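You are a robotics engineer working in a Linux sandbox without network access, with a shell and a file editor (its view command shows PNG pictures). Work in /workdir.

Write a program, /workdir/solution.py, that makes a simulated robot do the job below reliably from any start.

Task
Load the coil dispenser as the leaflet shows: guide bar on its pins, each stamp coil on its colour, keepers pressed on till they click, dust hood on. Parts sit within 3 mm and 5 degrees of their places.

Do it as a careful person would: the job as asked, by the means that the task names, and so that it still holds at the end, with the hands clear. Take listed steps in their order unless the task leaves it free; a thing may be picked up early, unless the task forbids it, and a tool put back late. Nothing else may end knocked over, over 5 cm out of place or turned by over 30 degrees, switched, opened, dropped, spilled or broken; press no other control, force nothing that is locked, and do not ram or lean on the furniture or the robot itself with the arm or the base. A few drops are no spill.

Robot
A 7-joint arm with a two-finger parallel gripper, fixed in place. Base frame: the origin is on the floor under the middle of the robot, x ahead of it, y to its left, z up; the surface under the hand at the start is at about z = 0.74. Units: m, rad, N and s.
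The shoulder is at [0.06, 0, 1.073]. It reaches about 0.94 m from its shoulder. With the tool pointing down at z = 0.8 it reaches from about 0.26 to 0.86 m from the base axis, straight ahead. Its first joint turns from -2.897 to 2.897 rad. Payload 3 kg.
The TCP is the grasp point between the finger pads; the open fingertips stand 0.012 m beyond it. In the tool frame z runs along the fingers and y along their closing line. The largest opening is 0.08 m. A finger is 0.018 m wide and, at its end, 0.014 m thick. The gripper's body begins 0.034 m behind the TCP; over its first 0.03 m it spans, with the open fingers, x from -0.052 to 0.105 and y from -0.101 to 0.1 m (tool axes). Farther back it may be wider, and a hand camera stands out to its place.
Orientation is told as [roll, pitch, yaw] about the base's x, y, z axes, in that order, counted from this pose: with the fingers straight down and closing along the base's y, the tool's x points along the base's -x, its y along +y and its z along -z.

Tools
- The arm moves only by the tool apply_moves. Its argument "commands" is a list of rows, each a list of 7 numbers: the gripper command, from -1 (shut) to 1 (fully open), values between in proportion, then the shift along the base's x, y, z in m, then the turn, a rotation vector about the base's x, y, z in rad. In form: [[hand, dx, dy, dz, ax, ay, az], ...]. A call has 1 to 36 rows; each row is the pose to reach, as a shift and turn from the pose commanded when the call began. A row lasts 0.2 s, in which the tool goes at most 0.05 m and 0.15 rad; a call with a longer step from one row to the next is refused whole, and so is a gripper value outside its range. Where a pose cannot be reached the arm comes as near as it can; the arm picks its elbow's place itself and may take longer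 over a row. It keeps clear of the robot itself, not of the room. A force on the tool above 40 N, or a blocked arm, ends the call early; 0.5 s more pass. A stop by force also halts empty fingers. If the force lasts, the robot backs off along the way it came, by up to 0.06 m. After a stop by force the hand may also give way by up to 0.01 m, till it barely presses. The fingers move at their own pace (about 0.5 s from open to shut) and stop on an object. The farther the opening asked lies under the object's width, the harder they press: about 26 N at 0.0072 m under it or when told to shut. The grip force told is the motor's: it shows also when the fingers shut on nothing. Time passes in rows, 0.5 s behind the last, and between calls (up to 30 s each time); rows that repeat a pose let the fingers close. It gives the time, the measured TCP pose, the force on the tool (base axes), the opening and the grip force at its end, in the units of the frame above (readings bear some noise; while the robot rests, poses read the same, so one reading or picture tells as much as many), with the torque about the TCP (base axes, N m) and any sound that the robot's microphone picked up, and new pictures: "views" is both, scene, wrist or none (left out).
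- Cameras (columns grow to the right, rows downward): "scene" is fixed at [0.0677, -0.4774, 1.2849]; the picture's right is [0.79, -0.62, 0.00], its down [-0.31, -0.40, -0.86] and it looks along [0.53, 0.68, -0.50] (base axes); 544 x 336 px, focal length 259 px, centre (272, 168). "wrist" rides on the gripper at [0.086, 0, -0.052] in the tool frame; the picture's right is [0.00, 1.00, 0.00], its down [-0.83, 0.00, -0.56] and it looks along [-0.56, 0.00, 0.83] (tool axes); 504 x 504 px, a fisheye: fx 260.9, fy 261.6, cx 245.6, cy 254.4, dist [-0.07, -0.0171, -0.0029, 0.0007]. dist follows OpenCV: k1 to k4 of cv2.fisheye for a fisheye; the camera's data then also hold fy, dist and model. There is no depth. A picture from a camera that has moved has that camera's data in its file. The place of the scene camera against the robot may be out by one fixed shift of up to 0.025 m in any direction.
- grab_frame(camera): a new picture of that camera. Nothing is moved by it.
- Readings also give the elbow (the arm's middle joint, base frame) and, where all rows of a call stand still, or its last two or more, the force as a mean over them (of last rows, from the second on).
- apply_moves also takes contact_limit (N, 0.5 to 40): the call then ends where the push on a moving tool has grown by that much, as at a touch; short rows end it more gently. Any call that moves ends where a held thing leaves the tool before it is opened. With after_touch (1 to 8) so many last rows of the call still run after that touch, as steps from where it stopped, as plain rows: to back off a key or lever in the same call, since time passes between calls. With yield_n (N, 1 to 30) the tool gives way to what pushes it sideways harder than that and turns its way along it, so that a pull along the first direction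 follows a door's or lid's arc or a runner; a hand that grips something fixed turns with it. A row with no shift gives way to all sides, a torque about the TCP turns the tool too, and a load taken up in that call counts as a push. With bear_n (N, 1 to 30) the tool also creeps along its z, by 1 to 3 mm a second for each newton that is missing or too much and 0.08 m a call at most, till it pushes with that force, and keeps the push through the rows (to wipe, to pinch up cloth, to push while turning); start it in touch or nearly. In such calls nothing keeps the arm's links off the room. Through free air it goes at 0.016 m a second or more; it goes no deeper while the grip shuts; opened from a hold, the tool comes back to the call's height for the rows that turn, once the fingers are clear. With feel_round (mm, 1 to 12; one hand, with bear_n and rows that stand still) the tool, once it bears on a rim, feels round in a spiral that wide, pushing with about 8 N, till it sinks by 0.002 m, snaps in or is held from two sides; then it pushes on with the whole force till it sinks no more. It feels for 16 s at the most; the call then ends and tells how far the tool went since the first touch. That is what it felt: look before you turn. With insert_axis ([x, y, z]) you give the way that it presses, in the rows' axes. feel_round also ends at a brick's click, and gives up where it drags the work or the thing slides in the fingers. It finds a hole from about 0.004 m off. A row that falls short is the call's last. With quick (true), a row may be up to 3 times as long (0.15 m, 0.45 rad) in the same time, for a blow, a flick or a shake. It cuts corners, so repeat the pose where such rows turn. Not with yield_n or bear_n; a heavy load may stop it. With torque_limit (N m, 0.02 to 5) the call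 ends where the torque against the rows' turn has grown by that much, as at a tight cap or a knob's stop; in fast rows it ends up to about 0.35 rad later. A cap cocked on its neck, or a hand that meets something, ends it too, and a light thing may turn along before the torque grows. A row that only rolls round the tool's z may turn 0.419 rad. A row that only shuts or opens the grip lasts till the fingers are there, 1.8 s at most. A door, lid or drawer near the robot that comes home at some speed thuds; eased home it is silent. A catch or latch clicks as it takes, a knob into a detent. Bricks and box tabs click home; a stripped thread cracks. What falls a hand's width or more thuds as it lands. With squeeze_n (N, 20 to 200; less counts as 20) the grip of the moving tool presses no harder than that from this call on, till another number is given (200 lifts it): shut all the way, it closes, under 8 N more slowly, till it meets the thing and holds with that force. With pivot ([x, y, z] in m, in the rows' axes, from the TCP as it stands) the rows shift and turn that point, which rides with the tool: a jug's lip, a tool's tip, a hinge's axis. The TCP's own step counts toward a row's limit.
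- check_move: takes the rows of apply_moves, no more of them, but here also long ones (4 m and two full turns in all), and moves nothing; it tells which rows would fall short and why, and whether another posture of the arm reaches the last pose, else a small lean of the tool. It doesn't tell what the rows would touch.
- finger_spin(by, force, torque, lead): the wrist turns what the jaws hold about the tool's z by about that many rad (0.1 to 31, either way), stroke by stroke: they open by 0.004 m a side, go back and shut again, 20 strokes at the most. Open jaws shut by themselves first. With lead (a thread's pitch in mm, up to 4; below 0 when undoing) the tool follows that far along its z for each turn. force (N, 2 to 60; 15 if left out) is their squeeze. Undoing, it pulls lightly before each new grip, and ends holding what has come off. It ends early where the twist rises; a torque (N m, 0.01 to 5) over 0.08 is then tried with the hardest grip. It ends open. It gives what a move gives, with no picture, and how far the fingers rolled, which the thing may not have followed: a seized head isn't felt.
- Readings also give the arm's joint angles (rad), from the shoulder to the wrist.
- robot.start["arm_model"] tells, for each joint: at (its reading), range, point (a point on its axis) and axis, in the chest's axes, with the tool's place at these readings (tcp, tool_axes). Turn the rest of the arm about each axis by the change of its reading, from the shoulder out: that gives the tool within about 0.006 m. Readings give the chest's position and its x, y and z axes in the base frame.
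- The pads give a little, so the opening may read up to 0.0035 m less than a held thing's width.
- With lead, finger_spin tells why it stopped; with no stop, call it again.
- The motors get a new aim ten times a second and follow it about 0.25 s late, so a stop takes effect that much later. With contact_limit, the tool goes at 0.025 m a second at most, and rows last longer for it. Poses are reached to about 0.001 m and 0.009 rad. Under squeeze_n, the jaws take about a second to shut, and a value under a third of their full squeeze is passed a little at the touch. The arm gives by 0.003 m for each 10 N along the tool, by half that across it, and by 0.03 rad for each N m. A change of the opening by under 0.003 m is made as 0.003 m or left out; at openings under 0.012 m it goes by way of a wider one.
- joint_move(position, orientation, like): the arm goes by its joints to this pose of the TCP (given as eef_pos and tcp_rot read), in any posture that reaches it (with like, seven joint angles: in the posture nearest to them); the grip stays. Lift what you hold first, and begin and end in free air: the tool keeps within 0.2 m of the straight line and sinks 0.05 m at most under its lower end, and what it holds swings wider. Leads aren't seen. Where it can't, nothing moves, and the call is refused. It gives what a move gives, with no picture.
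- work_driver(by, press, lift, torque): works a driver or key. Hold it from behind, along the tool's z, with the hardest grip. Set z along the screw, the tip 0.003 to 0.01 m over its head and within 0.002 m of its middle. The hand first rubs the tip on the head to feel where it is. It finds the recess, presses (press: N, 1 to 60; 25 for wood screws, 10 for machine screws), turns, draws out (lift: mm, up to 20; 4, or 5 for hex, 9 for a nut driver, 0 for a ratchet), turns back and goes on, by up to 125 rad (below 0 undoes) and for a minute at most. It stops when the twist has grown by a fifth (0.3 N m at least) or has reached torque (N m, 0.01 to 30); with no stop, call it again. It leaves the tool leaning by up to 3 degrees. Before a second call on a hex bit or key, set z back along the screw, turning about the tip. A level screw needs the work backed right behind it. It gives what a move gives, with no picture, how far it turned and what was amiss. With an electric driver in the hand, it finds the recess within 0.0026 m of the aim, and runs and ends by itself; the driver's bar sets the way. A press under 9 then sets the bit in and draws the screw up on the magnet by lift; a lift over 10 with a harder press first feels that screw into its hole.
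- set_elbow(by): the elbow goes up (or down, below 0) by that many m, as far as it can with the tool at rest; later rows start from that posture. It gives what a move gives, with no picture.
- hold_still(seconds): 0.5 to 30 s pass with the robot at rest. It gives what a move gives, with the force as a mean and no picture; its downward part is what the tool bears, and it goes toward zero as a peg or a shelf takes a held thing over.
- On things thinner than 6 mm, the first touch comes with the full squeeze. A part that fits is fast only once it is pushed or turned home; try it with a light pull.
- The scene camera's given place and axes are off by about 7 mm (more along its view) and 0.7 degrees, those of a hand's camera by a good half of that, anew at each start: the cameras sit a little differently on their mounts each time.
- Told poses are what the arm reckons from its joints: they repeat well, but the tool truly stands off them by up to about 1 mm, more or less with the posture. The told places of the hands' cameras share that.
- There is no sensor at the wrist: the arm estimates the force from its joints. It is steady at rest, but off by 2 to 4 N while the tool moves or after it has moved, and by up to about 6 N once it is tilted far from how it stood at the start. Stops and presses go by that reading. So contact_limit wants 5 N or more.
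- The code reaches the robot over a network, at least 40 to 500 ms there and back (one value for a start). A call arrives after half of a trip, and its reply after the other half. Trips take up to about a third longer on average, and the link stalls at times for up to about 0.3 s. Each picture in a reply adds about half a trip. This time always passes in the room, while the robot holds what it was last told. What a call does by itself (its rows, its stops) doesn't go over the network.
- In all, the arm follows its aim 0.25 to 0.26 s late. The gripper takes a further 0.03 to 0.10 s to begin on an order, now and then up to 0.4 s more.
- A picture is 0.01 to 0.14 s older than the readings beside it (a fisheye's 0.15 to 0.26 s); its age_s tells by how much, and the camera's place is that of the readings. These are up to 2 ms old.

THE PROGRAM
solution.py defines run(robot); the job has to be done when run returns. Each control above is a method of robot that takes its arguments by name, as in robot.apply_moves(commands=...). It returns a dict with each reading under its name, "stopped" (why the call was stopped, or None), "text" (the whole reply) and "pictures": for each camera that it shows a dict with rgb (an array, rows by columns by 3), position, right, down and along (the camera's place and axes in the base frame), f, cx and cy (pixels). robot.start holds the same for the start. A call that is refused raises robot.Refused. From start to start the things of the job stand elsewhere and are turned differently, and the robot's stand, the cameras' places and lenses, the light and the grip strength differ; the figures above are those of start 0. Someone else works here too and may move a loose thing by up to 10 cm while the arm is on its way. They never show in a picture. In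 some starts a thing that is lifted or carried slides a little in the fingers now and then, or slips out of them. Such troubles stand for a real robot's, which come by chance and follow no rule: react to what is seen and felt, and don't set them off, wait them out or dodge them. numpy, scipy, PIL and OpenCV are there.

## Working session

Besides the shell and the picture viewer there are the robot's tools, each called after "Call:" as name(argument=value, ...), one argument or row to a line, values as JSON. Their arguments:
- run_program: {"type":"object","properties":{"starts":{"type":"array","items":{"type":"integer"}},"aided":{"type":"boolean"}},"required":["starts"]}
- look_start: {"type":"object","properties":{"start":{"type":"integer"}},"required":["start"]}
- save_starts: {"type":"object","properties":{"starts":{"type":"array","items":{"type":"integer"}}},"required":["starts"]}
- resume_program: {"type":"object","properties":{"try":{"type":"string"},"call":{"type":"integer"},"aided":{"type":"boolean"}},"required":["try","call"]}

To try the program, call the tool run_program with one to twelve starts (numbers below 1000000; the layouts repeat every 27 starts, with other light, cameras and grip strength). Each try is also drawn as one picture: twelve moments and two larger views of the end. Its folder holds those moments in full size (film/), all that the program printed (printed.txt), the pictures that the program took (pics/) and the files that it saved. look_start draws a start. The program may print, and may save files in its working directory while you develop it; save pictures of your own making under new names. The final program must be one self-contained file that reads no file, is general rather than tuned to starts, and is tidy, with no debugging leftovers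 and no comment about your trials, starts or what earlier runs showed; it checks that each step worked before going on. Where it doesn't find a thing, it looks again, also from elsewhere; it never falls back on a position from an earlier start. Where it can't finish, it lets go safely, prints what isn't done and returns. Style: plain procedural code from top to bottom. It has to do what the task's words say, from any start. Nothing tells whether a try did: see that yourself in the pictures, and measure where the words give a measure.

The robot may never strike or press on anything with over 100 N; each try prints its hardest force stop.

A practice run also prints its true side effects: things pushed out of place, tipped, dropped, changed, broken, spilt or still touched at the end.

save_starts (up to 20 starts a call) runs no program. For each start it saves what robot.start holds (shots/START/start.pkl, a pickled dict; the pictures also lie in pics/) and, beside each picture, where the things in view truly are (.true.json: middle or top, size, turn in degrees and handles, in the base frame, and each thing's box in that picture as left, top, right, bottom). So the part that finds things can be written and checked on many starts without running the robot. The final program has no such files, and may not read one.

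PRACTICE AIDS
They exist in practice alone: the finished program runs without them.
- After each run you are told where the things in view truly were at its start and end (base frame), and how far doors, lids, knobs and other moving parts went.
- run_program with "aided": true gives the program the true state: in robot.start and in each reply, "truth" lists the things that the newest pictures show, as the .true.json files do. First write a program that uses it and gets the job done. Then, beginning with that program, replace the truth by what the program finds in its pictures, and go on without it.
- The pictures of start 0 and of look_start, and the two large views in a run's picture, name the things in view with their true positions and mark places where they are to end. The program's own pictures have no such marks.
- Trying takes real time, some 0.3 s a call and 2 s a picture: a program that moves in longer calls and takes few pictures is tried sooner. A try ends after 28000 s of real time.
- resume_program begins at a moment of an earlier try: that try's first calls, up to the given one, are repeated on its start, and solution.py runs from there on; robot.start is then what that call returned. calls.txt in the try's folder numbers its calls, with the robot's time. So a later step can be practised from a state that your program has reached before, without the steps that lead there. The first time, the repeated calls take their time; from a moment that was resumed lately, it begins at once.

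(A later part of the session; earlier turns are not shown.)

```bash
cd /workdir && cat src/c_detect.py
```

```text
# ---------------------------------------------------------------- finding things

# Weights on log red, green and blue that make each colour stand out from the table.
COLOURS = {'red': (0.7, -0.7, 0.0), 'blue': (-1.0, -0.3, 1.3), 'green': (-1.0, 2.0, -1.0),
           'cream': (1.3, 0.35, -0.65), 'black': (-0.2, -0.2, -0.2), 'paper': (2.0, 0.3, -1.7), 'plaster': (1.0, 0.4, -0.4)}
# Log red, green and blue less their mean, counted from the table's.
HUES = {'cream': (0.07, 0.02, -0.09), 'red': (0.41, -0.17, -0.24), 'blue': (-0.17, 0.0, 0.17), 'green': (-0.07, 0.14, -0.07)}
LEAST_SCORE = {'base': 0.2, 'bar': 0.42, 'coil': 0.15, 'keeper': 0.22, 'hood': 0.2}
LEAST_MATCH = {'base': 0.55, 'bar': 0.65, 'coil': 0.6, 'keeper': 0.55, 'hood': 0.5}


def level_grid(middle, height, half, cell):
    """The places of the cells of a level square at this height above the table."""
    ticks = np.arange(-half, half, cell)
    return np.dstack([*np.meshgrid(ticks + middle[0], ticks + middle[1]), np.full((len(ticks),) * 2, TABLE + height)])


def top_view(view, middle, height, half, cell):
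    """A level square as seen from straight above: its places, their log colours, and which of
    them the picture shows."""
    places = level_grid(middle, height, half, cell)
    colours = np.log(np.maximum(sample(view['image'], project(view, places)), 0) + 8)
    return places, colours, shown(view, places)


def shown(view, places, things=(), margin=0.0):
    """Which places of a top view are in sight and at least the margin away from the things."""
    points = places[1::3, 1::3].reshape(-1, 3)
    seen = in_sight(view, points, things)
    for thing in things:
        seen &= distance(thing, points) > margin
    return cv2.resize(seen.astype(np.float32).reshape(len(places[1::3]), -1), places.shape[:2])


def within_reach(places):
    return abs(np.linalg.norm((places - SHOULDER)[..., :2], axis=-1) - 0.625) < 0.325


def ring_kernel(inner, outer, cell):
    ticks = np.arange(-int(outer / cell), int(outer / cell) + 1) * cell
    radius = np.hypot(*np.meshgrid(ticks, ticks))
    return ((radius >= inner) & (radius <= outer)).astype(np.float32)


def ring_mean(image, inner, outer, cell):
    kernel = ring_kernel(inner, outer, cell)
    return cv2.filter2D(image, -1, kernel / kernel.sum())


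def line_mean(image, yaw, length, cell):
    half = round(length / 2 / cell)
    ends = [tuple(round(half + side * half * v) for v in level(yaw)[:2]) for side in (-1, 1)]
    kernel = cv2.line(np.zeros((2 * half + 1,) * 2, np.float32), *ends, 1)
    return cv2.filter2D(image, -1, kernel / kernel.sum(), borderType=cv2.BORDER_CONSTANT)


def shifted(image, cells):
    """The image read this many cells (x, y) further on."""
    return cv2.warpAffine(image, np.float32([[1, 0, -cells[0]], [0, 1, -cells[1]]]), image.shape[::-1])


def peaks_of(score, count, least):
    """Indices of the highest local peaks of a score map."""
    rows, columns = np.nonzero((score >= cv2.dilate(score, np.ones((9, 9)))) & (score > least))
    return [(rows[k], columns[k]) for k in np.argsort(-score[rows, columns])[:count]]


def guess_base(view, middle, half, height=0.022):
    """Places where a red, a blue and a green disc lie in a row at this height."""
    cell = 0.003
    places, colours, seen = top_view(view, middle, height, half, cell)
    discs = {}
    for name in SPINDLE_X:
        tint = colours @ np.float32(COLOURS[name])
        discs[name] = (ring_mean(tint, 0.008, 0.018, cell) - ring_mean(tint, 0.025, 0.034, cell)) * seen
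    yaws = np.radians(np.arange(0, 360, 4))
    scores = np.array([np.cbrt(np.prod([np.maximum(shifted(discs[name], x / 1000 / cell * level(yaw)), 0)
                                        for name, x in SPINDLE_X.items()], axis=0)) for yaw in yaws])
    guesses = []
    for at in peaks_of(scores.max(0), 4, 0.05):
        yaw = yaws[np.argmax(scores[:, at[0], at[1]])]
        guesses.append(dict(new_thing('base', places[at] - 0.008 * level(yaw + np.pi / 2), yaw), score=scores.max(0)[at]))
    return guesses


def guess_round(view, middle, half, kind, colour, others, height=0.0):
    """Places where a spot of the colour and size of a coil, a keeper or the hood's knob lies."""
    solid = SHAPES[kind][-1 if kind == 'hood' else 0]
    radius, cell = solid['half'][0], 0.002
    places, colours, seen = top_view(view, middle, height + solid['middle'][2], half, cell)
    tint = colours @ np.float32(COLOURS[colour])
    rim = radius + 2 * solid['half'][2]
    around = cv2.GaussianBlur(tint, (0, 0), 0.25 * radius / cell)
    around = cv2.dilate(around, ring_kernel(rim, rim + cell, cell).astype(np.uint8))
    score = ring_mean(tint, 0, radius, cell) - (around + ring_mean(tint, rim, rim + 0.006, cell)) / 2
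    score = cv2.GaussianBlur(np.maximum(score, 0), (0, 0), 0.4 * radius / cell) * seen * within_reach(places)
    others = [swollen(thing, 0.005) for thing in others]
    return [dict(new_thing(kind, places[at]), score=score[at]) for at in peaks_of(score, 60, 0.12)
            if in_sight(view, places[at][None], others)[0]]


def guess_bar(view, middle, half, others, height=0.0):
    """Places where a thin strip of the bar's length stands out from the table on both sides."""
    cell = 0.003
    places, colours, seen = top_view(view, middle, height + 0.006, half, cell)
    grey = np.clip(45 * colours.mean(2), 0, 255)
    strips = abs(grey - cv2.medianBlur(grey.astype(np.uint8), 17) - 0.5)
    eye = view['camera']['p']
    beyond = eye + (places - eye) * (eye[2] - TABLE - 0.006) / (eye[2] - places[0, 0, 2])
    strips = strips / (strips + 3) * shown(view, beyond, others, 0.015 + 0.015 * (height > 0))
    strips = cv2.GaussianBlur(strips, (0, 0), 1.2)
    yaws, scores = np.radians(np.arange(0, 180, 4)), []
    for yaw in yaws:
        along = line_mean(strips, yaw, 0.164, cell)
        beside = [shifted(along, side * 0.024 / cell * level(yaw + np.pi / 2)) for side in (-1, 1)]
        scores.append(along - (beside[0] + beside[1]) / 2)
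    score = np.max(scores, axis=0) * seen * within_reach(places)
    return [dict(new_thing('bar', places[at], yaws[np.argmax([one[at] for one in scores])]), score=score[at])
            for at in peaks_of(score, 4, 0.12)]


def guess_borders(views, middle, colour, length, headings):
    """Straight lines of this length across which the table gives way to the colour, going
    along one of the headings: the middle of each, and that heading."""
    cell, slopes, count = 0.004, 0, 0
    for view in views:
        places, colours, seen = top_view(view, middle, 0, 0.6, cell)
        tint = cv2.GaussianBlur(colours @ np.float32(COLOURS[colour]), (0, 0), 1.2)
        slopes = slopes + np.dstack([cv2.Sobel(tint, -1, 1, 0), cv2.Sobel(tint, -1, 0, 1)]) / 8 * seen[..., None]
        count = count + seen
    slopes = (slopes / np.maximum(count, 1)[..., None]).astype(np.float32)
    size = np.linalg.norm(slopes, axis=2) + 0.01
    scores = np.array([line_mean(slopes @ np.float32(level(yaw)[:2]) / size, yaw + np.pi / 2, length, cell) for yaw in headings])
    return [(places[at], headings[np.argmax(scores[:, at[0], at[1]])]) for at in peaks_of(scores.max(0), 8, 0.4)]


def find_leaflet(views, azimuth):
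    """The leaflet, which leans back by 30 degrees behind the parts."""
    feet = guess_borders(views, 0.5 * level(azimuth), 'paper', 0.42, azimuth + np.radians(np.arange(-36, 37, 1.5)))
    found = []
    for aside in (0, 0.05, -0.05, 0.1, -0.1):
        for place, yaw in feet:
            leaflet = moved(new_thing('leaflet', place, yaw), np.array([-0.006, aside, 0.0045, 0, np.pi / 6, 0]))
            leaflet = fit(leaflet, views, spread=np.array([0.006, 0.02, 0.004, 0.015, 0.01, 0.03]))
            found.append(fit(leaflet, views, spread=np.array([0.003, 0.01, 0.002, 0.005, 0.01, 0.01])))
            if found[-1]['match'] > 0.85:
                return found[-1]
    return best_of(found, 0.72)


def find_wall(views, facing):
    """The wall along the table's left edge, with its window sill."""
    lines = guess_borders(views, 0.6 * level(facing), 'plaster', 0.6, facing + np.radians(np.arange(80, 101)))
    return new_thing('wall', lines[0][0], lines[0][1] - np.pi / 2) if lines else None


def find_clutter(views, middle):
    """Places on the table that no view shows bare."""
    bare = False
    for view in views:
        places, colours, seen = top_view(view, middle, 0, 0.5, 0.005)
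        colours = np.clip(45 * colours, 0, 255)
        marks = abs(colours - cv2.medianBlur(colours.astype(np.uint8), 31)).max(2)
        bare = bare | ((marks < 7) & (seen > 0.5))
    return places[~bare & within_reach(places)]


def best_of(things, least):
    return max((thing for thing in things if thing['match'] > least), key=lambda thing: thing['match'], default=None)


def swollen(thing, margin):
    return {'p': thing['p'], 'R': thing['R'], 'solids': [dict(solid, half=solid['half'] + margin) for solid in thing['solids']]}


def kind_of(name):
    return name.split()[-1]


def colour_of(name):
    return {'keeper': 'cream', 'hood': 'black'}.get(kind_of(name), name.split()[0])


def find(name, views, others, middle, half, mounted=()):
    """Search the views for the named thing within half of middle; the base may have mounted solids
    on it. Gives None if nothing fits."""
    kind, guesses = kind_of(name), []
    for view in views:
        if kind == 'base':
            for height in (0.022, 0.04) if mounted else (0.022,):
                guesses += [dict(base, solids=[*base['solids'], *mounted]) for base in guess_base(view, middle, half, height)]
        elif kind == 'bar':
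            guesses += guess_bar(view, middle, half, others)
        else:
            guesses += guess_round(view, middle, half, kind, colour_of(name), others)
    found, tried = [], []
    for guess in sorted(guesses, key=lambda guess: -guess['score']):
        if guess['score'] < LEAST_SCORE[kind] or len(tried) == 14 or best_of(found, LEAST_MATCH[kind] + 0.17):
            break
        if all(np.linalg.norm(guess['p'] - place) > 0.012 for place in tried):
            tried.append(guess['p'])
            if kind == 'hood':
                turned = [dict(guess, R=turn(yaw * UP)) for yaw in np.radians(np.arange(0, 180, 10))]
                guess = max(turned, key=lambda hood: outline_strength(hood, views, others))
            seen = fit(fit(guess, views, others, ON_TABLE * [1.5, 1.5, 1, 1, 1, 2]), views, others)
            if kind != 'keeper' or is_cream(seen, views):
                found.append(seen)
    return best_of(found, LEAST_MATCH[kind])


def is_sound(thing):
    return thing['match'] > LEAST_MATCH[thing['kind']]


def outline_strength(thing, views, others):
    strength = np.vstack([edge_profiles(view, thing, others, 5, None)[0] for view in views])
    return np.minimum(strength.max(1), 12).sum() / max(len(strength), 1)


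def likeness(view, colour):
    """How well each pixel has this colour, from 0 to 1."""
    logs = np.log(cv2.GaussianBlur(view['image'], (0, 0), 0.8) + 8)
    hue = logs - np.median(logs[100:-100:4, 100:-100:4], axis=(0, 1))
    hue, wanted = hue - hue.mean(2, keepdims=True), np.float32(HUES[colour])
    share = hue @ wanted / (wanted @ wanted)
    off = np.linalg.norm(hue - share[..., None] * wanted, axis=2) / np.linalg.norm(wanted)
    return np.clip(np.min([4 * (share - 0.35), 2 * (2.6 - share), 3 * (0.45 + 0.3 * share - off)], axis=0), 0, 1)


def silhouette(view, thing, solid):
    """The pixels that one solid of the thing covers."""
    pixels = project(view, to_world(thing, surface([solid], max(solid['half']) / 3)))
    return cv2.fillConvexPoly(np.zeros(view['rgb'].shape[:2], np.uint8), cv2.convexHull(np.int32(pixels + 0.5)), 1) > 0


def unexplained(view, colour, others):
    """The likeness to this colour, but for the leaflet and the known keepers, discs and spindles."""
    worth = likeness(view, colour)
    for thing in others:
        for solid in swollen(thing, 0.001)['solids']:
            mimics = abs(solid['half'][0] - 0.012) < 0.001 if colour == 'cream' else thing['kind'] == 'base'
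            if thing['kind'] == 'leaflet' or solid['round'] and mimics:
                worth[silhouette(view, thing, solid)] = 0
    return worth


def guess_spots(views, worths, size, middle):
    """Middles of blobs of this radius on which the views agree, from the table up to the spindles' tips."""
    cell, spots = 0.003, []
    for height in np.arange(0.008, 0.06, 0.004):
        places = level_grid(middle, height, 0.3, cell)
        worth = np.mean([sample(worth, project(view, places)) for view, worth in zip(views, worths)], axis=0).clip(0) ** 1.5
        score = (ring_mean(worth, 0, size, cell) - ring_mean(worth, 1.5 * size, 2 * size, cell)) * within_reach(places)
        spots += [(score[at], places[at]) for at in peaks_of(score, 3, 0.07)]
    middles = []
    for _, place in sorted(spots, key=lambda spot: -spot[0]):
        if all(np.linalg.norm((place - other)[:2]) > 1.5 * size for other in middles):
            middles.append(place)
    return middles[:3]


def find_tumbled(name, views, others, middle):
    """Search the views for a coil or keeper in any pose, on the table or on other things."""
    kind, found = kind_of(name), []
    solid, worths = dict(SHAPES[kind][0], edges='tfs'), [unexplained(view, colour_of(name), others) for view in views]
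    tilts = [0 * UP] + [tilt * level(2 * np.pi * k / count) for tilt, count in ((0.5, 6), (1.0, 10), (1.57, 13)) for k in range(count)]
    for place in guess_spots(views, worths, solid['half'][0], middle):
        for tilt in tilts:
            part = dict(new_thing(kind, place), solids=[solid], p=place - turn(tilt) @ solid['middle'], R=turn(tilt), fallen=True)
            part = fit(fit(part, views, others, TUMBLED), views, others, TUMBLED / 2)
            colour = np.concatenate([[0]] + [worth[silhouette(view, part, solid)] for view, worth in zip(views, worths)]).mean()
            if lowest(part) > TABLE - 0.003 and colour > 0.15:
                found.append(dict(part, solids=SHAPES[kind], match=part['match'] * min(1.0, 0.5 + colour)))
        if best_of(found, 0.65):
            break
    part = best_of(found, 0.45)
    if part and sum(top_vote(part, view, others) for view in views) < 0:
        return moved(part, np.array([0, 0, 2 * solid['half'][2], np.pi, 0, 0]))
    return part


def find_perched(kind, views, others, middle):
    """Search the views for the bar or the hood where it lies aslant on other things. The bar is
    fitted as square, for it may lie on its side."""
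    fixed, guesses, tried, found = [thing for thing in others if thing['kind'] in FIXED], [], [], []
    for view, height in product(views, (0.005, 0.02, 0.035)):
        if kind == 'bar':
            flat = [dict(bar, solids=[box(0, 0, 82, 5.4, 0, 10.8, 'tf')]) for bar in guess_bar(view, middle, 0.24, fixed, height)]
        else:
            flat = guess_round(view, middle, 0.24, kind, 'black', fixed, height)
        guesses += [dict(guess, p=guess['p'] + height * UP, fallen=True) for guess in flat]
    pivot, skin = GRIP_HEIGHT[kind] * UP, surface(SHAPES[kind][:1], 0.004)
    turns = list(product([0], [0], (0, 0.15, -0.15)) if kind == 'bar' else product(np.arange(0, 3.1, 0.2), (0, 0.25, -0.25), (0, 0.15, -0.15)))
    for guess in sorted(guesses, key=lambda guess: -guess['score']):
        if len(tried) < 12 and not best_of(found, LEAST_MATCH[kind] + 0.1) and all(np.linalg.norm(guess['p'] - place) > 0.01 for place in tried):
            tried.append(guess['p'])
            seeds = [guess['R'] @ hand_axes(roll, pitch, yaw) @ FINGERS_DOWN for yaw, roll, pitch in turns]
            seeds = [dict(guess, p=guess['p'] + pivot - axes @ pivot, R=axes) for axes in seeds]
            for seed in sorted(seeds, key=lambda seed: -outline_strength(seed, views, others))[:3]:
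                part = fit(fit(seed, views, others, PERCHED), views, others, PERCHED / 3)
                gap = min(distance(thing, to_world(part, skin)).min() for thing in [new_thing('table', middle), *others])
                if lowest(part) > TABLE - 0.004 and gap < 0.004 and all(distance(thing, part['p'])[0] > 0.015 for thing in fixed):
                    found.append(dict(part, solids=SHAPES[kind]))
    return best_of(found, LEAST_MATCH[kind])


def top_vote(part, view, others):
    """Above 0 if the view speaks for a coil's or keeper's axis pointing to its top, else below. A
    keeper has a hole in its foot only, a coil has dashes on its top only."""
    half = part['solids'][0]['half']
    sight = to_local(part, view['camera']['p']) - half[2] * UP
    facing = sight[2] / np.linalg.norm(sight)
    rings = np.array([[share * level(angle) for angle in np.arange(0, 6.28, 0.1)] for share in (0.18, *np.arange(0.4, 0.86, 0.05))])
    points = to_world(part, half[0] * rings + 2 * half[2] * UP * (facing > 0))
    grey = sample(view['image'], project(view, points)).mean(2)
    if part['kind'] == 'keeper':
        is_top = np.median(grey[0]) > 0.75 * np.median(grey[7])
    else:
        is_top = np.median(abs(np.diff(grey[1:]))) > 0.018 * (np.median(grey) + 20)
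    return facing ** 3 * (1 if is_top else -1) * in_sight(view, points[7], others).mean()


def is_cream(keeper, views):
    ring = to_world(keeper, np.array([[0.008 * level(angle) + 0.012 * UP for angle in range(12)]]))
    return max(np.median(sample(likeness(view, 'cream'), project(view, ring))) for view in views) > 0.5


def find_fallen(name, views, others, middle):
    """Search the views for a part that may have landed anyhow."""
    if kind_of(name) in ('bar', 'hood'):
        return find_perched(name, views, others, middle)
    part = find_tumbled(name, views, others, middle)
    return standing(part) if part and part['R'][2, 2] > 0.97 and part['p'][2] < TABLE + 0.003 else part
```

```bash
cd /workdir && cat src/d_plan.py
```

```text
# ---------------------------------------------------------------- planning
# A pose of the hand is [x, y, z, roll, pitch, yaw]; pitch above 0 lifts the camera's side.

GRIP_WIDTH = {'bar': 0.012, 'coil': 0.044, 'keeper': 0.022, 'hood': 0.0216}
GRIP_HEIGHT = {'bar': 0.0075, 'coil': 0.017, 'keeper': 0.0075, 'hood': 0.06}
SEAT_HEIGHT = {'bar': 0.018, 'coil': 0.018, 'keeper': 0.043, 'hood': 0.0103}
FINGER_PLAY = 0.0045
BAR_GRIP, TIPPING_OPENING = 0.029, 0.036
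LIFT, CARRY = 0.085, 0.062
PITCH_RANGE = np.radians([-28, 50])
AMPLE_ROOM, LEAST_ROOM = 0.014, 0.002
WRIST_MIDDLE = np.pi / 4
UPPER_ARM, FOREARM, FOREARM_RADIUS = 0.3266, 0.3928, 0.07


def hand_axes(roll, pitch, yaw):
    return turn(yaw * UP) @ turn([roll, 0, 0]) @ turn([0, pitch, 0]) @ FINGERS_DOWN


def frame(pose):
    return {'p': pose[:3], 'R': hand_axes(*pose[3:])}


def pose_of(place, axes):
    """The pose of a hand with this place and these axes, its yaw counted as the wrist can turn."""
    middle = heading(place - SHOULDER) + WRIST_MIDDLE
    yaw = middle + wrap(heading(axes[:, 1]) - np.pi / 2 - middle)
    return np.r_[place, np.arcsin(axes[2, 1]), np.arctan2(axes[2, 0], -axes[2, 2]), yaw]


def pose_for(held, target):
    """The pose that brings the held part to where the target stands."""
    axes = target['R'] @ held['R'].T
    return pose_of(target['p'] - axes @ held['p'], axes)


def raised(pose, height):
    return pose + [0, 0, height, 0, 0, 0]


def misfit(pose, other):
    """How far two poses are apart, with a turn counted at the ends of the parts."""
    return np.linalg.norm((pose - other) * [1, 1, 1, 0.06, 0.06, 0.06])


def between(start, goal, step, angle):
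    """Evenly spaced poses after the start, up to the goal."""
    change = goal - start
    count = int(max(np.linalg.norm(change[:3]) / step, (np.hypot(*change[3:5]) + abs(change[5])) / angle)) + 1
    return [start + change * k / count for k in range(1, count + 1)]


def reach_to_spare(pose):
    """How much farther the arm could stretch at this pose, with its elbow up; below 0 if a joint
    would leave its range."""
    azimuth = heading(pose[:3] - SHOULDER)
    out, aside, up = turn(-azimuth * UP) @ frame(pose)['R'][:, 2]
    pitch = np.arctan2(out, -up)
    wrist_out = np.hypot(*(pose[:3] - SHOULDER)[:2]) - 0.207 * out - 0.088 * np.cos(pitch)
    wrist_up = pose[2] - SHOULDER[2] - 0.207 * up - 0.088 * np.sin(pitch)
    wrist = np.array([wrist_out, 0.207 * aside, wrist_up])
    bend = np.arccos(-forearm_axis(wrist)[2]) - pitch
    swivel = np.arctan2(abs(aside), abs(np.sin(bend)) + 0.25)
    in_range = bend > -0.48 and abs(pose[5] - azimuth - WRIST_MIDDLE) < 2.7 - 0.5 * swivel
    return UPPER_ARM + FOREARM - np.linalg.norm(wrist) if in_range else -1.0


def forearm(pose):
    """The middles of balls of FOREARM_RADIUS that hold the forearm, which bulges to the left."""
    tool = frame(pose)['R'][:, 2]
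    flange = pose[:3] - 0.207 * tool - SHOULDER
    hinge = level(heading(flange) + np.pi / 2)
    for _ in range(3):
        wrist = flange - 0.088 * np.cross(tool, hinge)
        along = forearm_axis(wrist)
        across = np.cross(flange - wrist + 0.384 * along, tool)
        hinge = across / np.copysign(np.linalg.norm(across), across @ hinge)
    return SHOULDER + wrist + np.outer([0.08, 0.065, 0.055, 0.045, 0.02, 0], hinge) - np.outer(0.05 * np.arange(6), along)


def forearm_axis(wrist):
    """The forearm's direction, elbow up, for this place of the wrist counted from the shoulder."""
    span = np.linalg.norm(wrist)
    opening = np.arccos(min(1.0, (span ** 2 + FOREARM ** 2 - UPPER_ARM ** 2) / (2 * span * FOREARM)))
    slope = np.arcsin(wrist[2] / span) - opening - 0.21
    return np.cos(slope) * level(heading(wrist)) + np.sin(slope) * UP


def surface(solids, spacing):
    """Points all over the solids, sparser far from the origin."""
    points = []
    for solid in solids:
        counts = 2 + (2 * solid['half'] / (spacing + 0.1 * abs(solid['middle'][2]))).astype(int)
        grid = np.stack(np.meshgrid(*[np.linspace(-1, 1, count) for count in counts]), -1).reshape(-1, 3)
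        grid = grid[abs(grid).max(1) == 1]
        if solid['round']:
            grid[:, :2] /= np.maximum(np.hypot(grid[:, 0], grid[:, 1]), 1)[:, None]
        points.append(solid['middle'] + grid * solid['half'])
    return np.vstack(points)


def hand_points(opening, held=None):
    points = surface(hand_solids(opening), 0.005)
    return points if held is None else np.vstack([points, to_world(held, surface(held['solids'], 0.006))])


def room(pose, points, obstacles):
    """The least gap between these points of the hand and the obstacles, or less near the end of
    the arm's reach; below 0 if there is none."""
    points, gap = to_world(frame(pose), points), 2.5 * reach_to_spare(pose)
    low = points[points[:, 2] < TABLE + 0.09]
    for thing in obstacles:
        if gap > 0 and thing['kind'] in FIXED:
            gap = min(gap, distance(thing, points).min())
        elif gap > 0 and len(low) and np.linalg.norm(thing['p'] - pose[:3]) < 0.3:
            gap = min(gap, distance(thing, low).min())
        if gap > 0 and thing['kind'] == 'wall':
            gap = min(gap, distance(thing, forearm(pose)).min() - FOREARM_RADIUS)
    return gap


def best_choice(choices, room_of):
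    """Of (cost, choice) pairs the choice with the most room for its cost, and that room; None if none fits."""
    best, most = (None, 0.0), -np.inf
    for cost, choice in sorted(choices, key=lambda pair: pair[0]):
        if AMPLE_ROOM - cost <= most:
            break
        gap = min(room_of(choice), AMPLE_ROOM)
        if gap > LEAST_ROOM and gap - cost > most:
            best, most = (choice, gap), gap - cost
    return best


def opening_for(kind):
    return GRIP_WIDTH[kind] + 2 * FINGER_PLAY


def grasp_choices(part, now):
    """Ways to take the part, each with a cost. To keep off a neighbour the hand may pitch, roll,
    or stand aside with the fingers wide, which then draw the part in. A tipped part is taken
    so that pitching the hand will right it."""
    kind, axis, snug = part['kind'], heading(part['R'][:, 0]), opening_for(part['kind'])
    stances = [(snug, 0, 0)] + [(opening, side, 0) for opening in (0.04, 0.06, 0.08) for side in (-1, 1) if opening > snug]
    if kind == 'bar':
        stances += [(opening, side, side * 0.0065 / (opening + 0.014)) for opening in (snug, 0.04, 0.06, 0.08) for side in (-1, 1)]
        places = [0] + [side * along for along in (BAR_GRIP, 0.014, 0.043, 0.057, 0.071) for side in (-1, 1)]
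        ways = product((axis, axis + np.pi), (0, 0.12, -0.12), places, np.radians([0, 10, -10, 20, -20]))
    else:
        yaws = [yaw for yaw in axis + np.radians(np.arange(0, 360, 5)) if abs(part['R'][:, 2] @ level(yaw + np.pi / 2)) < 0.25]
        ways = product(yaws, [0], [0], np.radians([0, 10, -10, 20, -20, 28, -28, 35, 40, 44, 48]))
    middle = heading(part['p'] - SHOULDER) + WRIST_MIDDLE
    for yaw, skew, along, pitch in ways:
        cost = 0.006 * abs(pitch) + 0.01 * abs(skew) + 0.0005 * abs(middle + wrap(yaw - middle) - now[5])
        cost += 0.02 * abs(along - BAR_GRIP) if kind == 'bar' else 0.003 * abs(np.sin(yaw - axis)) * (kind == 'hood')
        if part['fallen']:
            tilt = righting_pitch(part['R'][:, 2] @ hand_axes(0, pitch, yaw))[1]
            cost = 0.2 * cost + 0.006 * min(tilt, 0.7) + 0.005 * (tilt > 0.7) + 0.004 * (tilt > 1.95) + 0.01 * abs(part['R'][:, 2] @ level(yaw + np.pi / 2))
        for opening, side, roll in stances:
            aside = side * (opening - snug) / 2
            extra = 0.02 * abs(roll) + 0.15 * abs(aside) + 0.007 * (not part['fallen'] and not will_mount(kind, along, pitch, roll))
            yield cost + extra, (opening, aside, along, yaw, skew, pitch, roll)


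def righting_pitch(axis):
    """The hand's pitch that stands a part most nearly upright, given the part's axis in the tool's
    frame, and the tilt that is left then."""
    wanted = PITCH_RANGE.mean() + wrap(np.arctan2(axis[0], -axis[2]) - PITCH_RANGE.mean())
    pitch = np.clip(wanted, *PITCH_RANGE)
    return pitch, abs(wanted - pitch)


def will_mount(kind, along, pitch, roll):
    """Whether a grasp will do for mounting; after any other the part is set down in the open
    and taken anew."""
    return roll == pitch == 0 and (kind != 'bar' or abs(along) == BAR_GRIP)


def grasp_at(part, opening, aside, along, yaw, skew, pitch, roll):
    """The hand's pose for one way of taking the part, and how the part will lie in it once the
    pads have squared it."""
    kind, across = part['kind'], level(yaw + np.pi / 2)
    forward = np.cross(across, part['R'][:, 2])
    forward /= np.linalg.norm(forward)
    squared = dict(part, R=np.array([forward, across, np.cross(forward, across)]).T)
    contact = to_world(part, GRIP_HEIGHT[kind] * UP) + along * forward
    axes, plain_axes = hand_axes(roll, pitch, yaw + skew), hand_axes(0, pitch, yaw)
    place = contact - 0.007 * axes[:, 2] - aside * level(yaw + skew + np.pi / 2)
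    tips = abs(axes[2]) @ [0.009, opening / 2 + 0.014, 0.012]
    floor = max(lowest(part) + 0.0015 * part['fallen'], TABLE)
    place[2] = max(place[2], floor + tips + (0.0005 if roll else 0.0025))
    if kind == 'hood':
        squared['R'] = squared['R'] @ turn((heading(part['R'][:, 0]) - yaw) * UP)
    held = relative({'p': np.r_[(contact - 0.007 * plain_axes[:, 2])[:2], place[2]], 'R': plain_axes}, squared)
    return {'pose': pose_of(place, axes), 'opening': opening, 'held': held, 'drags': bool(aside or skew or roll),
            'final': not part['fallen'] and will_mount(kind, along, pitch, roll)}


def plan_grasp(part, obstacles, now, failed=()):
    """The best grasp of the part that is unlike the failed ones, or None."""
    hands = {opening: hand_points(opening) for opening in (opening_for(part['kind']), 0.04, 0.06, 0.08)}
    skin, beneath = surface(part['solids'], 0.01), [part, new_thing('table', part['p'])]

    def room_of(way):
        grasp = grasp_at(part, *way)
        pose, points = grasp['pose'], hands[grasp['opening']]
        gap = -1.0 if any(misfit(pose, other) < 0.008 for other in failed) else room(pose, points, obstacles)
        if gap > LEAST_ROOM:
            gap = min(gap, room(pose, points[points[:, 2] < -0.03], beneath), room(raised(pose, LIFT), points, obstacles))
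        if gap > LEAST_ROOM and grasp['drags']:
            gap = min(gap, room(pose, to_world(grasp['held'], skin), obstacles) + 0.008)
        return gap

    way, gap = best_choice(grasp_choices(part, now), room_of)
    return way and dict(grasp_at(part, *way), gap=gap)


def plan_shove(bar, obstacles, now):
    """A pose from which the shut fingers push a wedged bar along its length to where it can be taken."""
    points, skin, shoves = hand_points(0), surface(bar['solids'], 0.01), []
    for way, length in product(heading(bar['R'][:, 0]) + np.array([0, np.pi]), (0.05, 0.1, 0.15)):
        lane = np.vstack([to_world(bar, skin) + step * level(way) for step in np.linspace(0.01, length, 5)])
        free = min(distance(thing, lane).min() for thing in obstacles) > 0.005
        grasp = free and plan_grasp(dict(bar, p=bar['p'] + length * level(way)), obstacles, now)
        for side, pitch in product((-1, 1), (0, 0.15, -0.15, 0.3, -0.3)) if grasp else ():
            axes = hand_axes(0, pitch, way + side * np.pi / 2)
            pose = pose_of(bar['p'] - 0.104 * level(way) + 0.008 * UP - 0.007 * axes[:, 2], axes)
            end = pose + np.r_[(length + 0.008) * level(way), 0, 0, 0]
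            shove = {'pose': pose, 'end': end, 'opening': 0.0, 'left at': bar['p'] + length * level(way)}
            shoves.append((0.03 * length + 0.005 * abs(pitch) + 0.5 * (AMPLE_ROOM - grasp['gap']), shove))

    def room_of(shove):
        poses = [raised(shove['pose'], LIFT), shove['pose'], *between(shove['pose'], shove['end'], 0.01, 1), raised(shove['end'], LIFT)]
        return min(room(pose, points, obstacles) for pose in poses)

    return best_choice(shoves, room_of)[0]


def seat_of(name):
    """The place of the named part in the base's frame."""
    kind = kind_of(name)
    x, y = {'bar': (0, -24), 'hood': (0, 0)}.get(kind) or (SPINDLE_X[name.split()[0]], 8)
    return dict(new_thing(kind, UP), p=np.array([x / 1000, y / 1000, SEAT_HEIGHT[kind]]))


def plan_seat(name, held, base, obstacles, now):
    """The pose that seats the held part; the fingers close across the base, one way or the other."""
    seat = attached(base, seat_of(name))
    poses = [pose_for(held, dict(seat, R=seat['R'] @ turn(yaw * UP))) for yaw in (0, np.pi)]
    points = hand_points(opening_for(held['kind']))
    return best_choice([(0.001 * abs(pose[5] - now[5]), pose) for pose in poses],
                       lambda pose: min(room(pose, points, obstacles), room(raised(pose, 0.06), points, obstacles)))[0]


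def tipping_stroke(pose):
    """Poses in which a fingertip presses on the bar's top edge and draws it over, for a bar
    that was put down on its narrow side from this pose."""
    across, axes = level(pose[5] + np.pi / 2), hand_axes(-0.3, 0, pose[5])
    edge = np.r_[pose[:2], TABLE + 0.012] + 0.002 * across - axes @ [0, TIPPING_OPENING / 2, 0.012]
    return [raised(pose, 0.015)] + [pose_of(edge + forward * across + up * UP, axes) for forward, up in
                                    ((0, 0.006), (0, -0.001), (0.004, -0.002), (0.008, -0.003), (0.014, -0.004))]


def plan_set_down(held, obstacles, clutter, now, azimuth):
    """A pose that stands the held part on bare table, as upright as may be, where the hand has
    room to take it anew; None if there is none."""
    kind, (pitch, tilt) = held['kind'], righting_pitch(held['R'][:, 2])
    opening, skin = opening_for(kind), surface(held['solids'], 0.01)
    points, loaded = hand_points(opening), hand_points(opening, held)
    spots = []
    for reach, aside, yaw in product(np.arange(0.44, 0.81, 0.03), np.arange(-0.6, 0.61, 0.05), np.arange(-1.6, 3.3, 0.4)):
        hand = {'p': reach * level(azimuth + aside), 'R': hand_axes(0, pitch, azimuth + aside + yaw)}
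        pose = pose_of(hand['p'] + (TABLE - (loaded @ hand['R'][2]).min()) * UP, hand['R'])
        if reach * np.cos(aside) > 0.43:
            spots.append((0.02 * np.linalg.norm((pose - now)[:2]) + 0.001 * abs(pose[5] - now[5]), pose))

    def room_of(pose):
        part = attached(frame(pose), held)
        if reach_to_spare(pose) < 0.015 or distance(part, clutter).min(initial=1.0) < 0.025:
            return -1.0
        gap = min(distance(thing, to_world(part, skin)).min() - (0.05 if thing['kind'] in FIXED else 0.02) for thing in obstacles)
        anew = [grasp_at(standing(part), opening, 0, BAR_GRIP * (kind == 'bar'), pose[5], 0, next_pitch, 0)['pose']
                for next_pitch in ([0, PITCH_RANGE[0]] if tilt > 0.7 else [0])]
        for stand in [pose, *anew, *(tipping_stroke(pose)[1::4] if held['edgewise'] else [])]:
            if gap > LEAST_ROOM:
                hand = dict(frame(stand), solids=hand_solids(opening))
                gap = min(gap, room(stand, points, obstacles) - 0.006, room(raised(stand, LIFT), points, obstacles) - 0.006,
                          distance(hand, clutter + 0.02 * UP).min(initial=1.0))
        return gap if gap > LEAST_ROOM and plan_path(now, raised(pose, CARRY), loaded, obstacles, azimuth) else -1.0

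    return best_choice(spots, room_of)[0]


def plan_path(start, goal, points, obstacles, azimuth):
    """Poses to pass on the way to the goal: straight there, or higher, or drawn back for the turn."""
    def drawn_back(pose, share):
        return pose + share * (np.r_[0.52 * level(azimuth)[:2], pose[2], 0, 0, pose[5]] - pose)

    def room_of(path):
        gap = AMPLE_ROOM
        for pose in (pose for a, b in zip([start] + path, path) for pose in between(a, b, 0.02, 0.15)):
            if gap > LEAST_ROOM and misfit(pose, start) > 0.003:
                gap = min(gap, room(pose, points, obstacles))
        return AMPLE_ROOM if gap > enough else gap

    enough, paths = max(min(room(goal, points, obstacles) - 0.002, 0.01), LEAST_ROOM), [(0.0, [goal])]
    for lift, first, last in product((0, 0.03, 0.1), (0, 0.25, 0.5, 1), (0, 0.25, 0.5, 1)):
        via = [raised(drawn_back(start, first), lift), raised(drawn_back(goal, last), lift)]
        paths.append((0.001 + 0.03 * lift + 0.002 * (first + last), [*via, goal]))
    return best_choice(paths, room_of)[0]


def lookout(azimuth, reach, height, yaw, pitch=-0.2):
    """A pose to look at the table from."""
    return pose_of(reach * level(azimuth) + height * UP, hand_axes(0, pitch, azimuth + yaw))
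```

```bash
cd /workdir && cat src/e_move.py src/f_job.py
```

```text
# ---------------------------------------------------------------- moving
# job holds what is known: the last reading and pose, the things by name, the part in the hand.
# A step that goes wrong raises RuntimeError.

def note(job, reading):
    axes = Rotation.from_euler('xyz', reading['tcp_rot']).as_matrix() @ FINGERS_DOWN
    job.update(reading=reading, pose=pose_of(np.array(reading['eef_pos']), axes))
    job['clicked'] = job['clicked'] or 'snap' in str(reading.get('heard'))


def send(job, poses, **options):
    """Run the poses as one call. Gives whether it ran to its end. Rows count from the pose last
    aimed at, which is taken from the readings anew when a call ends somewhere else."""
    aim = frame(job['aim'])
    rows = [[job['opening'] / 0.04 - 1, *(pose[:3] - aim['p']), *Rotation.from_matrix(frame(pose)['R'] @ aim['R'].T).as_rotvec()]
            for pose in poses]
    note(job, job['robot'].apply_moves(commands=np.array(rows).tolist(), **options))
    arrived = not job['reading']['stopped'] and misfit(job['pose'], poses[-1]) < 0.002
    job['aim'] = poses[-1] + 0.2 * (job['pose'] - poses[-1]) if arrived else job['pose']
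    if job['held'] and job['reading']['width'] < GRIP_WIDTH[job['held']['kind']] / 2:
        job['held'] = None
        raise RuntimeError('it slipped out of the fingers')
    return not job['reading']['stopped']


def go(job, goal, step=0.04, **options):
    """Move straight to the goal. Gives whether nothing stopped the hand."""
    poses = between(job['aim'], goal, step, 0.13)
    for _ in range(len(poses) // 20 + 1):
        if not send(job, poses[:20], **options):
            return False
        if len(poses) <= 20:
            break
        poses = between(job['aim'], goal, step, 0.13)
    return True


def travel(job, goal):
    points = hand_points(max(job['opening'], job['reading']['width']), job['held'])
    path = plan_path(job['pose'], goal, points, things_but(job), job['azimuth'])
    if path is None:
        raise RuntimeError('there is no free way for the hand')
    for pose in path:
        if misfit(job['aim'], pose) > 0.0003 and not go(job, pose):
            raise RuntimeError('the hand was stopped on its way')


def untwist_arm(job):
    """Bring the elbow back over the arm if it has wandered, a little to the side away from the wall."""
    if abs(job['reading']['joint angles'][2] - 0.2) > 0.35:
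        travel(job, lookout(job['azimuth'], 0.52, 0.97, 0, 0))
        job['aim'] = job['pose']
        note(job, job['robot'].joint_move(position=job['reading']['eef_pos'], orientation=job['reading']['tcp_rot'],
                                          like=[job['azimuth'] - 0.2, 0, 0.2, 2.35, 0, 0.8, 0]))


def rise(job):
    """Go straight up till the hand and its load are above the parts."""
    bottom = to_world(frame(job['pose']), hand_points(job['reading']['width'], job['held']))[:, 2].min()
    lift = TABLE + (CARRY if job['held'] else LIFT) - bottom
    if lift > 0.003 and not go(job, raised(job['aim'], lift), step=0.025):
        raise RuntimeError('the hand was stopped on its way up')


def lower(job, goal, force=8):
    """Go down gently, a little past the goal unless something is touched first. Gives how far
    above the goal the hand is then."""
    go(job, raised(goal, -0.0015), step=0.005, contact_limit=force)
    return job['pose'][2] - goal[2]


def bear_down(job, force, **options):
    """Push down with this force, then ease off."""
    send(job, [job['aim']] * 8, bear_n=force, **options)
    job['aim'] = raised(job['pose'], -0.0003 * abs(job['reading']['contact_force'][2]))
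    go(job, job['pose'])


def set_fingers(job, opening):
    job['opening'] = opening
    send(job, [job['aim']])


def let_go(job):
    """Open just enough and lift the hand away. Gives the part as it was left."""
    part, job['held'] = in_hand(job)[0], None
    set_fingers(job, opening_for(part['kind']))
    rise(job)
    return part


def look(job):
    send(job, [job['aim']], views='wrist')
    return make_view(job['reading'], job['mount'])


def things_but(job, name=None):
    return [thing for other, thing in job['things'].items() if other != name]


def in_hand(job):
    return [attached(frame(job['pose']), job['held'])] if job['held'] else []


# ---------------------------------------------------------------- getting to know the table

PARTS = ['bar', 'red coil', 'blue coil', 'green coil', 'red keeper', 'blue keeper', 'green keeper', 'hood']
SURVEY = [(0, 0.6, 0.96, -0.9, -0.15), (0, 0.6, 0.96, 0, -0.15), (0, 0.6, 0.96, 0.9, -0.15),
          (0, 0.48, 1.0, 0.7, -0.3), (0, 0.48, 1.0, -0.7, -0.3)]


def find_base(job):
    """Find the base in the first pictures, or else by turning the hand where it stands."""
    start = job['pose']
    views = [make_view(job['reading'], job['mount'], name) for name in ('wrist', 'scene')]
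    for yaw in (0, 0.7, 1.4, -0.7, -1.4, None):
        for view in views:
            base = find('base', [view], [], (0.45, 0), 0.7)
            if base and base['match'] > 0.68:
                job['things']['base'], job['azimuth'] = base, heading(base['p'])
                return
        if yaw is None:
            raise RuntimeError('the base is not to be seen')
        go(job, np.r_[lookout(heading(start), 0.36, start[2], 0)[:3], job['pose'][3:]])
        go(job, lookout(heading(start), 0.36, start[2], yaw, -0.3))
        views = [look(job)]


def calibrate(job):
    """Look at the base from several sides to learn how the camera sits on the hand."""
    go(job, np.r_[lookout(job['azimuth'], 0.42, job['pose'][2], 0)[:3], job['pose'][3:]])
    go(job, lookout(job['azimuth'], 0.48, 1.0, 0))
    untwist_arm(job)
    base, views = job['things']['base'], []
    for back, height, yaw in 4 * [(0.08, 0.9, 0), (0, 0.88, -1.3), (0.05, 0.85, -1.3), (0, 0.85, 0), (0, 0.85, 1.3), (0.07, 0.88, 1.3)]:
        if not go(job, lookout(heading(base['p']), min(np.hypot(*base['p'][:2]), 0.76) - back, height, yaw, 0)):
            raise RuntimeError('the hand was stopped on its way')
        views = views[-5:] + [look(job)]
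        before, base = base, max(guess_base(views[-1], base['p'], 0.2), key=lambda guess: guess['score'], default=base)
        if np.linalg.norm(base['p'] - before['p']) > 0.025:
            views = views[-1:]
        if len(views) == 6:
            for _ in range(2):
                base = fit(base, views, mount=job['mount'])
            if base['match'] > 0.68:
                job['things']['base'], job['azimuth'] = base, heading(base['p'])
                return views
    raise RuntimeError('the base does not look as the leaflet shows it')


def look_from(job, stands):
    """Views from those of the stands that the hand can get to."""
    views = []
    for aside, *stand in stands:
        pose = lookout(job['azimuth'] + aside, *stand)
        if room(pose, hand_points(0.08, job['held']), things_but(job)) > AMPLE_ROOM:
            travel(job, pose)
            views.append(look(job))
    return views


def search(job, name, views, middle, half):
    """Note the named thing's place if the views show it. Gives whether they do."""
    found = find(name, views, things_but(job, name) + in_hand(job), middle, half, job['mounted'])
    if found:
        job['things'][name] = standing(found)
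    return bool(found)


def survey(job):
    """Find the leaflet, the wall, the parts and the bare table."""
    above = calibrate(job)
    views, things, middle = look_from(job, SURVEY), job['things'], 0.62 * level(job['azimuth'])
    leaflet = find_leaflet(views, job['azimuth'])
    if leaflet is None:
        views += look_from(job, [(0, 0.55, 1.05, yaw, -0.4) for yaw in (-0.5, 0, 0.5)])
        leaflet = find_leaflet(views[-3:], job['azimuth'])
    if leaflet is None:
        raise RuntimeError('the leaflet is not to be seen')
    things['leaflet'] = leaflet
    wall = find_wall(views, heading(leaflet['R'][:, 0]))
    if wall:
        things['wall'] = wall
    for name in sorted(PARTS, key=lambda name: ['coil', 'hood', 'keeper', 'bar'].index(kind_of(name))):
        if not search(job, name, views, middle, 0.5):
            search(job, name, above, things['base']['p'], 0.3)
    clutter = find_clutter(views, middle)
    job['clutter'] = clutter[np.min([distance(thing, clutter) for thing in things.values()], axis=0) > 0.02]
    for name in PARTS:
        if name not in things:
            locate(job, name)


def locate(job, name):
    """Look for a thing from one place after another, beginning where the hand is."""
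    aside, reach = heading(job['pose']) - job['azimuth'], np.clip(np.hypot(*job['pose'][:2]), 0.42, 0.74)
    for aside, reach in [(aside, reach), (0, 0.72), (0.3, 0.68), (0, 0.52), (-0.3, 0.68), (0.45, 0.5), (-0.45, 0.5), (0, 0.4)]:
        views = look_from(job, [(aside, reach, 0.9, yaw) for yaw in (-1.5, -0.4, 0.7, 1.8)])
        middle = reach * level(job['azimuth'] + aside)
        if views and kind_of(name) not in ('coil', 'keeper') and search(job, name, views, middle, 0.35):
            return
        if len(views) > 1 and name != 'base':
            track(job, 'base', views[-2])
            part = find_fallen(name, views, things_but(job, name), middle)
            if part:
                job['things'][name] = part
                return
    raise RuntimeError(f'the {name} is not to be seen')


def track(job, name, view):
    """Bring a thing's place up to date. Gives whether the view shows it."""
    thing = job['things'][name]
    seen = fit(thing, [view], things_but(job, name) + in_hand(job))
    if is_sound(seen):
        job['things'][name] = standing(seen)
    return is_sound(seen) or search(job, name, [view], thing['p'], 0.18)


# ---------------------------------------------------------------- handling the parts

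# How far a part may have slid in the fingers, along and about its own axes.
IN_HAND = {'bar': np.array([0.003, 0.0004, 0.002, 0.02, 0.03, 0.008]),
           'coil': np.array([0.002, 0.0004, 0.002, 0.005, 0.04, 0.001]),
           'keeper': np.array([0.002, 0.0004, 0.001, 0.005, 0.03, 0.001]),
           'hood': np.array([0.002, 0.002, 0.002, 0.03, 0.03, 0.03])}
ON_SEAT = np.array([0.002, 0.002, 0.001, 0.005, 0.005, 0.02])


def hover(job, name):
    """Bring the open hand over the part, and see that it and its neighbours still lie as thought.
    Gives the grasp."""
    things, steady = job['things'], False
    for _ in range(6):
        if name not in things:
            locate(job, name)
        grasp = plan_grasp(things[name], things_but(job, name), job['pose'], job['failed'])
        if name == 'bar' and not things[name]['fallen'] and (grasp is None or grasp['gap'] < 0.0035):
            grasp = plan_shove(things[name], things_but(job, name), job['pose']) or grasp
        fallen = things[name]['fallen'] and things.pop(name)
        if grasp is None:
            job['failed'] = []
            raise RuntimeError('the hand has no room to take it')
        job['opening'] = grasp['opening']
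        travel(job, raised(grasp['pose'], LIFT))
        if steady or fallen:
            return grasp
        view, before = look(job), dict(things)
        if not track(job, name, view):
            del things[name]
            continue
        for other, thing in before.items():
            near = distance(thing, grasp['pose'][:3])[0] < 0.16 and in_sight(view, thing['p'][None])[0]
            if near and other != name and thing['kind'] not in FIXED:
                track(job, other, view)
        steady = all(np.linalg.norm(things[other]['p'] - thing['p']) < 0.008 for other, thing in before.items())
    raise RuntimeError('it is not where it seemed to be')


def pick_up(job, name):
    """Take the part and lift it. Gives whether the grasp will do for mounting it."""
    grasp = hover(job, name)
    go(job, grasp['pose'], step=0.005, contact_limit=9)
    if job['pose'][2] - grasp['pose'][2] > 0.003:
        job['failed'].append(grasp['pose'])
        raise RuntimeError('the hand met something on its way down')
    if 'end' in grasp:
        go(job, grasp['end'], step=0.005, contact_limit=10)
        job['things'][name]['p'] = grasp['left at']
        go(job, job['aim'] + 0.03 * (grasp['pose'] - grasp['end']))
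        return False
    set_fingers(job, 0)
    if abs(job['reading']['width'] + 0.001 - GRIP_WIDTH[kind_of(name)]) > 0.003:
        set_fingers(job, grasp['opening'])
        raise RuntimeError('the fingers did not close on it properly')
    edgewise = name == 'bar' and job['reading']['width'] < 0.0101
    job['held'] = dict(grasp['held'], edgewise=edgewise)
    job['things'].pop(name, None)
    rise(job)
    return grasp['final'] and not edgewise


def track_held(job, view):
    """Bring the held part's place in the hand up to date."""
    seen = fit(in_hand(job)[0], [view], spread=IN_HAND[job['held']['kind']])
    if seen['match'] < 0.4:
        raise RuntimeError('it has shifted in the fingers')
    job['held'] = relative(frame(job['pose']), seen)


def set_down(job, name):
    """Put the held part on a free spot of the table, as upright as may be."""
    pose = plan_set_down(job['held'], things_but(job), job['clutter'], job['pose'], job['azimuth'])
    if pose is None:
        raise RuntimeError('there is no free spot to set it down')
    travel(job, raised(pose, CARRY))
    lower(job, pose)
    if job['held']['edgewise']:
        job['held'] = None
        set_fingers(job, TIPPING_OPENING)
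        for stand in tipping_stroke(job['pose']):
            go(job, stand, step=0.003)
        rise(job)
    elif job['held']['fallen']:
        let_go(job)
    else:
        job['things'][name] = standing(let_go(job))


def line_up(job, name):
    """Bring the held part over its seat, by eye. Gives the pose that seats it."""
    seat = None
    for _ in range(6):
        before, seat = seat, plan_seat(name, job['held'], job['things']['base'], things_but(job, 'base'), job['pose'])
        if seat is None:
            raise RuntimeError('the hand has no room at the base')
        travel(job, raised(seat, CARRY - SEAT_HEIGHT[kind_of(name)]))
        if before is not None and misfit(seat, before) < 0.002:
            return seat
        view = look(job)
        track_held(job, view)
        if not track(job, 'base', view):
            locate(job, 'base')
    raise RuntimeError('it could not be lined up with its seat')


def press_home(job):
    """Press the held keeper on, harder by steps, till it clicks."""
    for force in (16, 23, 30):
        if not job['clicked']:
            bear_down(job, force)
    if not job['clicked']:
        raise RuntimeError('it did not click')


def mount(job, name):
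    """Put the held part on its seat, let go and see that it sits there."""
    for _ in range(3):
        seat = line_up(job, name)
        job['clicked'] = False
        if lower(job, seat) > 0.004:
            bear_down(job, 10, feel_round=4)
        if job['pose'][2] - seat[2] < 0.004:
            break
        rise(job)
    else:
        raise RuntimeError('it does not go down onto its seat')
    if kind_of(name) == 'keeper':
        press_home(job)
    let_go(job)
    if not job['clicked'] and not is_seated(job, name):
        raise RuntimeError('it does not sit in its place')
    place = seat_of(name)
    job['mounted'].append(dict(place['solids'][0], middle=place['solids'][0]['middle'] + place['p'], edges='t'))
    job['things']['base']['solids'] = SHAPES['base'] + job['mounted']


def is_seated(job, name):
    """Look whether the part sits in its place: from where the hand is, and if need be from elsewhere."""
    for yaw in (None, 0.8, -0.8):
        base = job['things']['base']
        views = [look(job)] if yaw is None else look_from(job, [(heading(base['p']) - job['azimuth'], np.hypot(*base['p'][:2]) - 0.03, 0.89, yaw, 0)])
        if views and track(job, 'base', views[0]):
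            place = attached(job['things']['base'], seat_of(name))
            seen = fit(place, views, [job['things']['base']], ON_SEAT)
            if seen['match'] > 0.4 and np.linalg.norm(seen['p'] - place['p']) < 0.003:
                return True
    return False


def load(job, name):
    """Fetch the part and mount it, beginning anew after a setback."""
    job['failed'] = []
    for _ in range(14):
        try:
            rise(job)
            if job['held']:
                set_down(job, name)
            untwist_arm(job)
            if pick_up(job, name):
                mount(job, name)
                return
        except RuntimeError as setback:
            print(f'{name}: {setback}')
            job['held'] = job['held'] and dict(job['held'], fallen=True)
    raise RuntimeError(f'the {name} could not be mounted')


def withdraw(job, name):
    """Put down what the hand still holds, and take the hand away."""
    for _ in range(2):
        try:
            rise(job)
            if job['held']:
                set_down(job, name)
            travel(job, lookout(job['azimuth'], 0.5, 1.0, 0))
            return
        except RuntimeError:
            if job['held']:
                lower(job, raised(job['aim'], TABLE - lowest(in_hand(job)[0])))
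                let_go(job)


def run(robot):
    job = {'robot': robot, 'opening': 0.08, 'held': None, 'clicked': False,
           'mount': np.zeros(6), 'things': {}, 'mounted': [], 'failed': []}
    note(job, robot.start)
    job['aim'], job['azimuth'] = job['pose'], heading(job['pose'])
    undone = list(PARTS)
    try:
        find_base(job)
        survey(job)
        while undone:
            load(job, undone[0])
            undone.pop(0)
    except (RuntimeError, robot.Refused) as trouble:
        print(f'Stopped: {trouble}.')
    print('Not mounted: ' + ', '.join(undone) if undone else 'The dispenser is loaded.')
    withdraw(job, undone[0] if undone else None)
```

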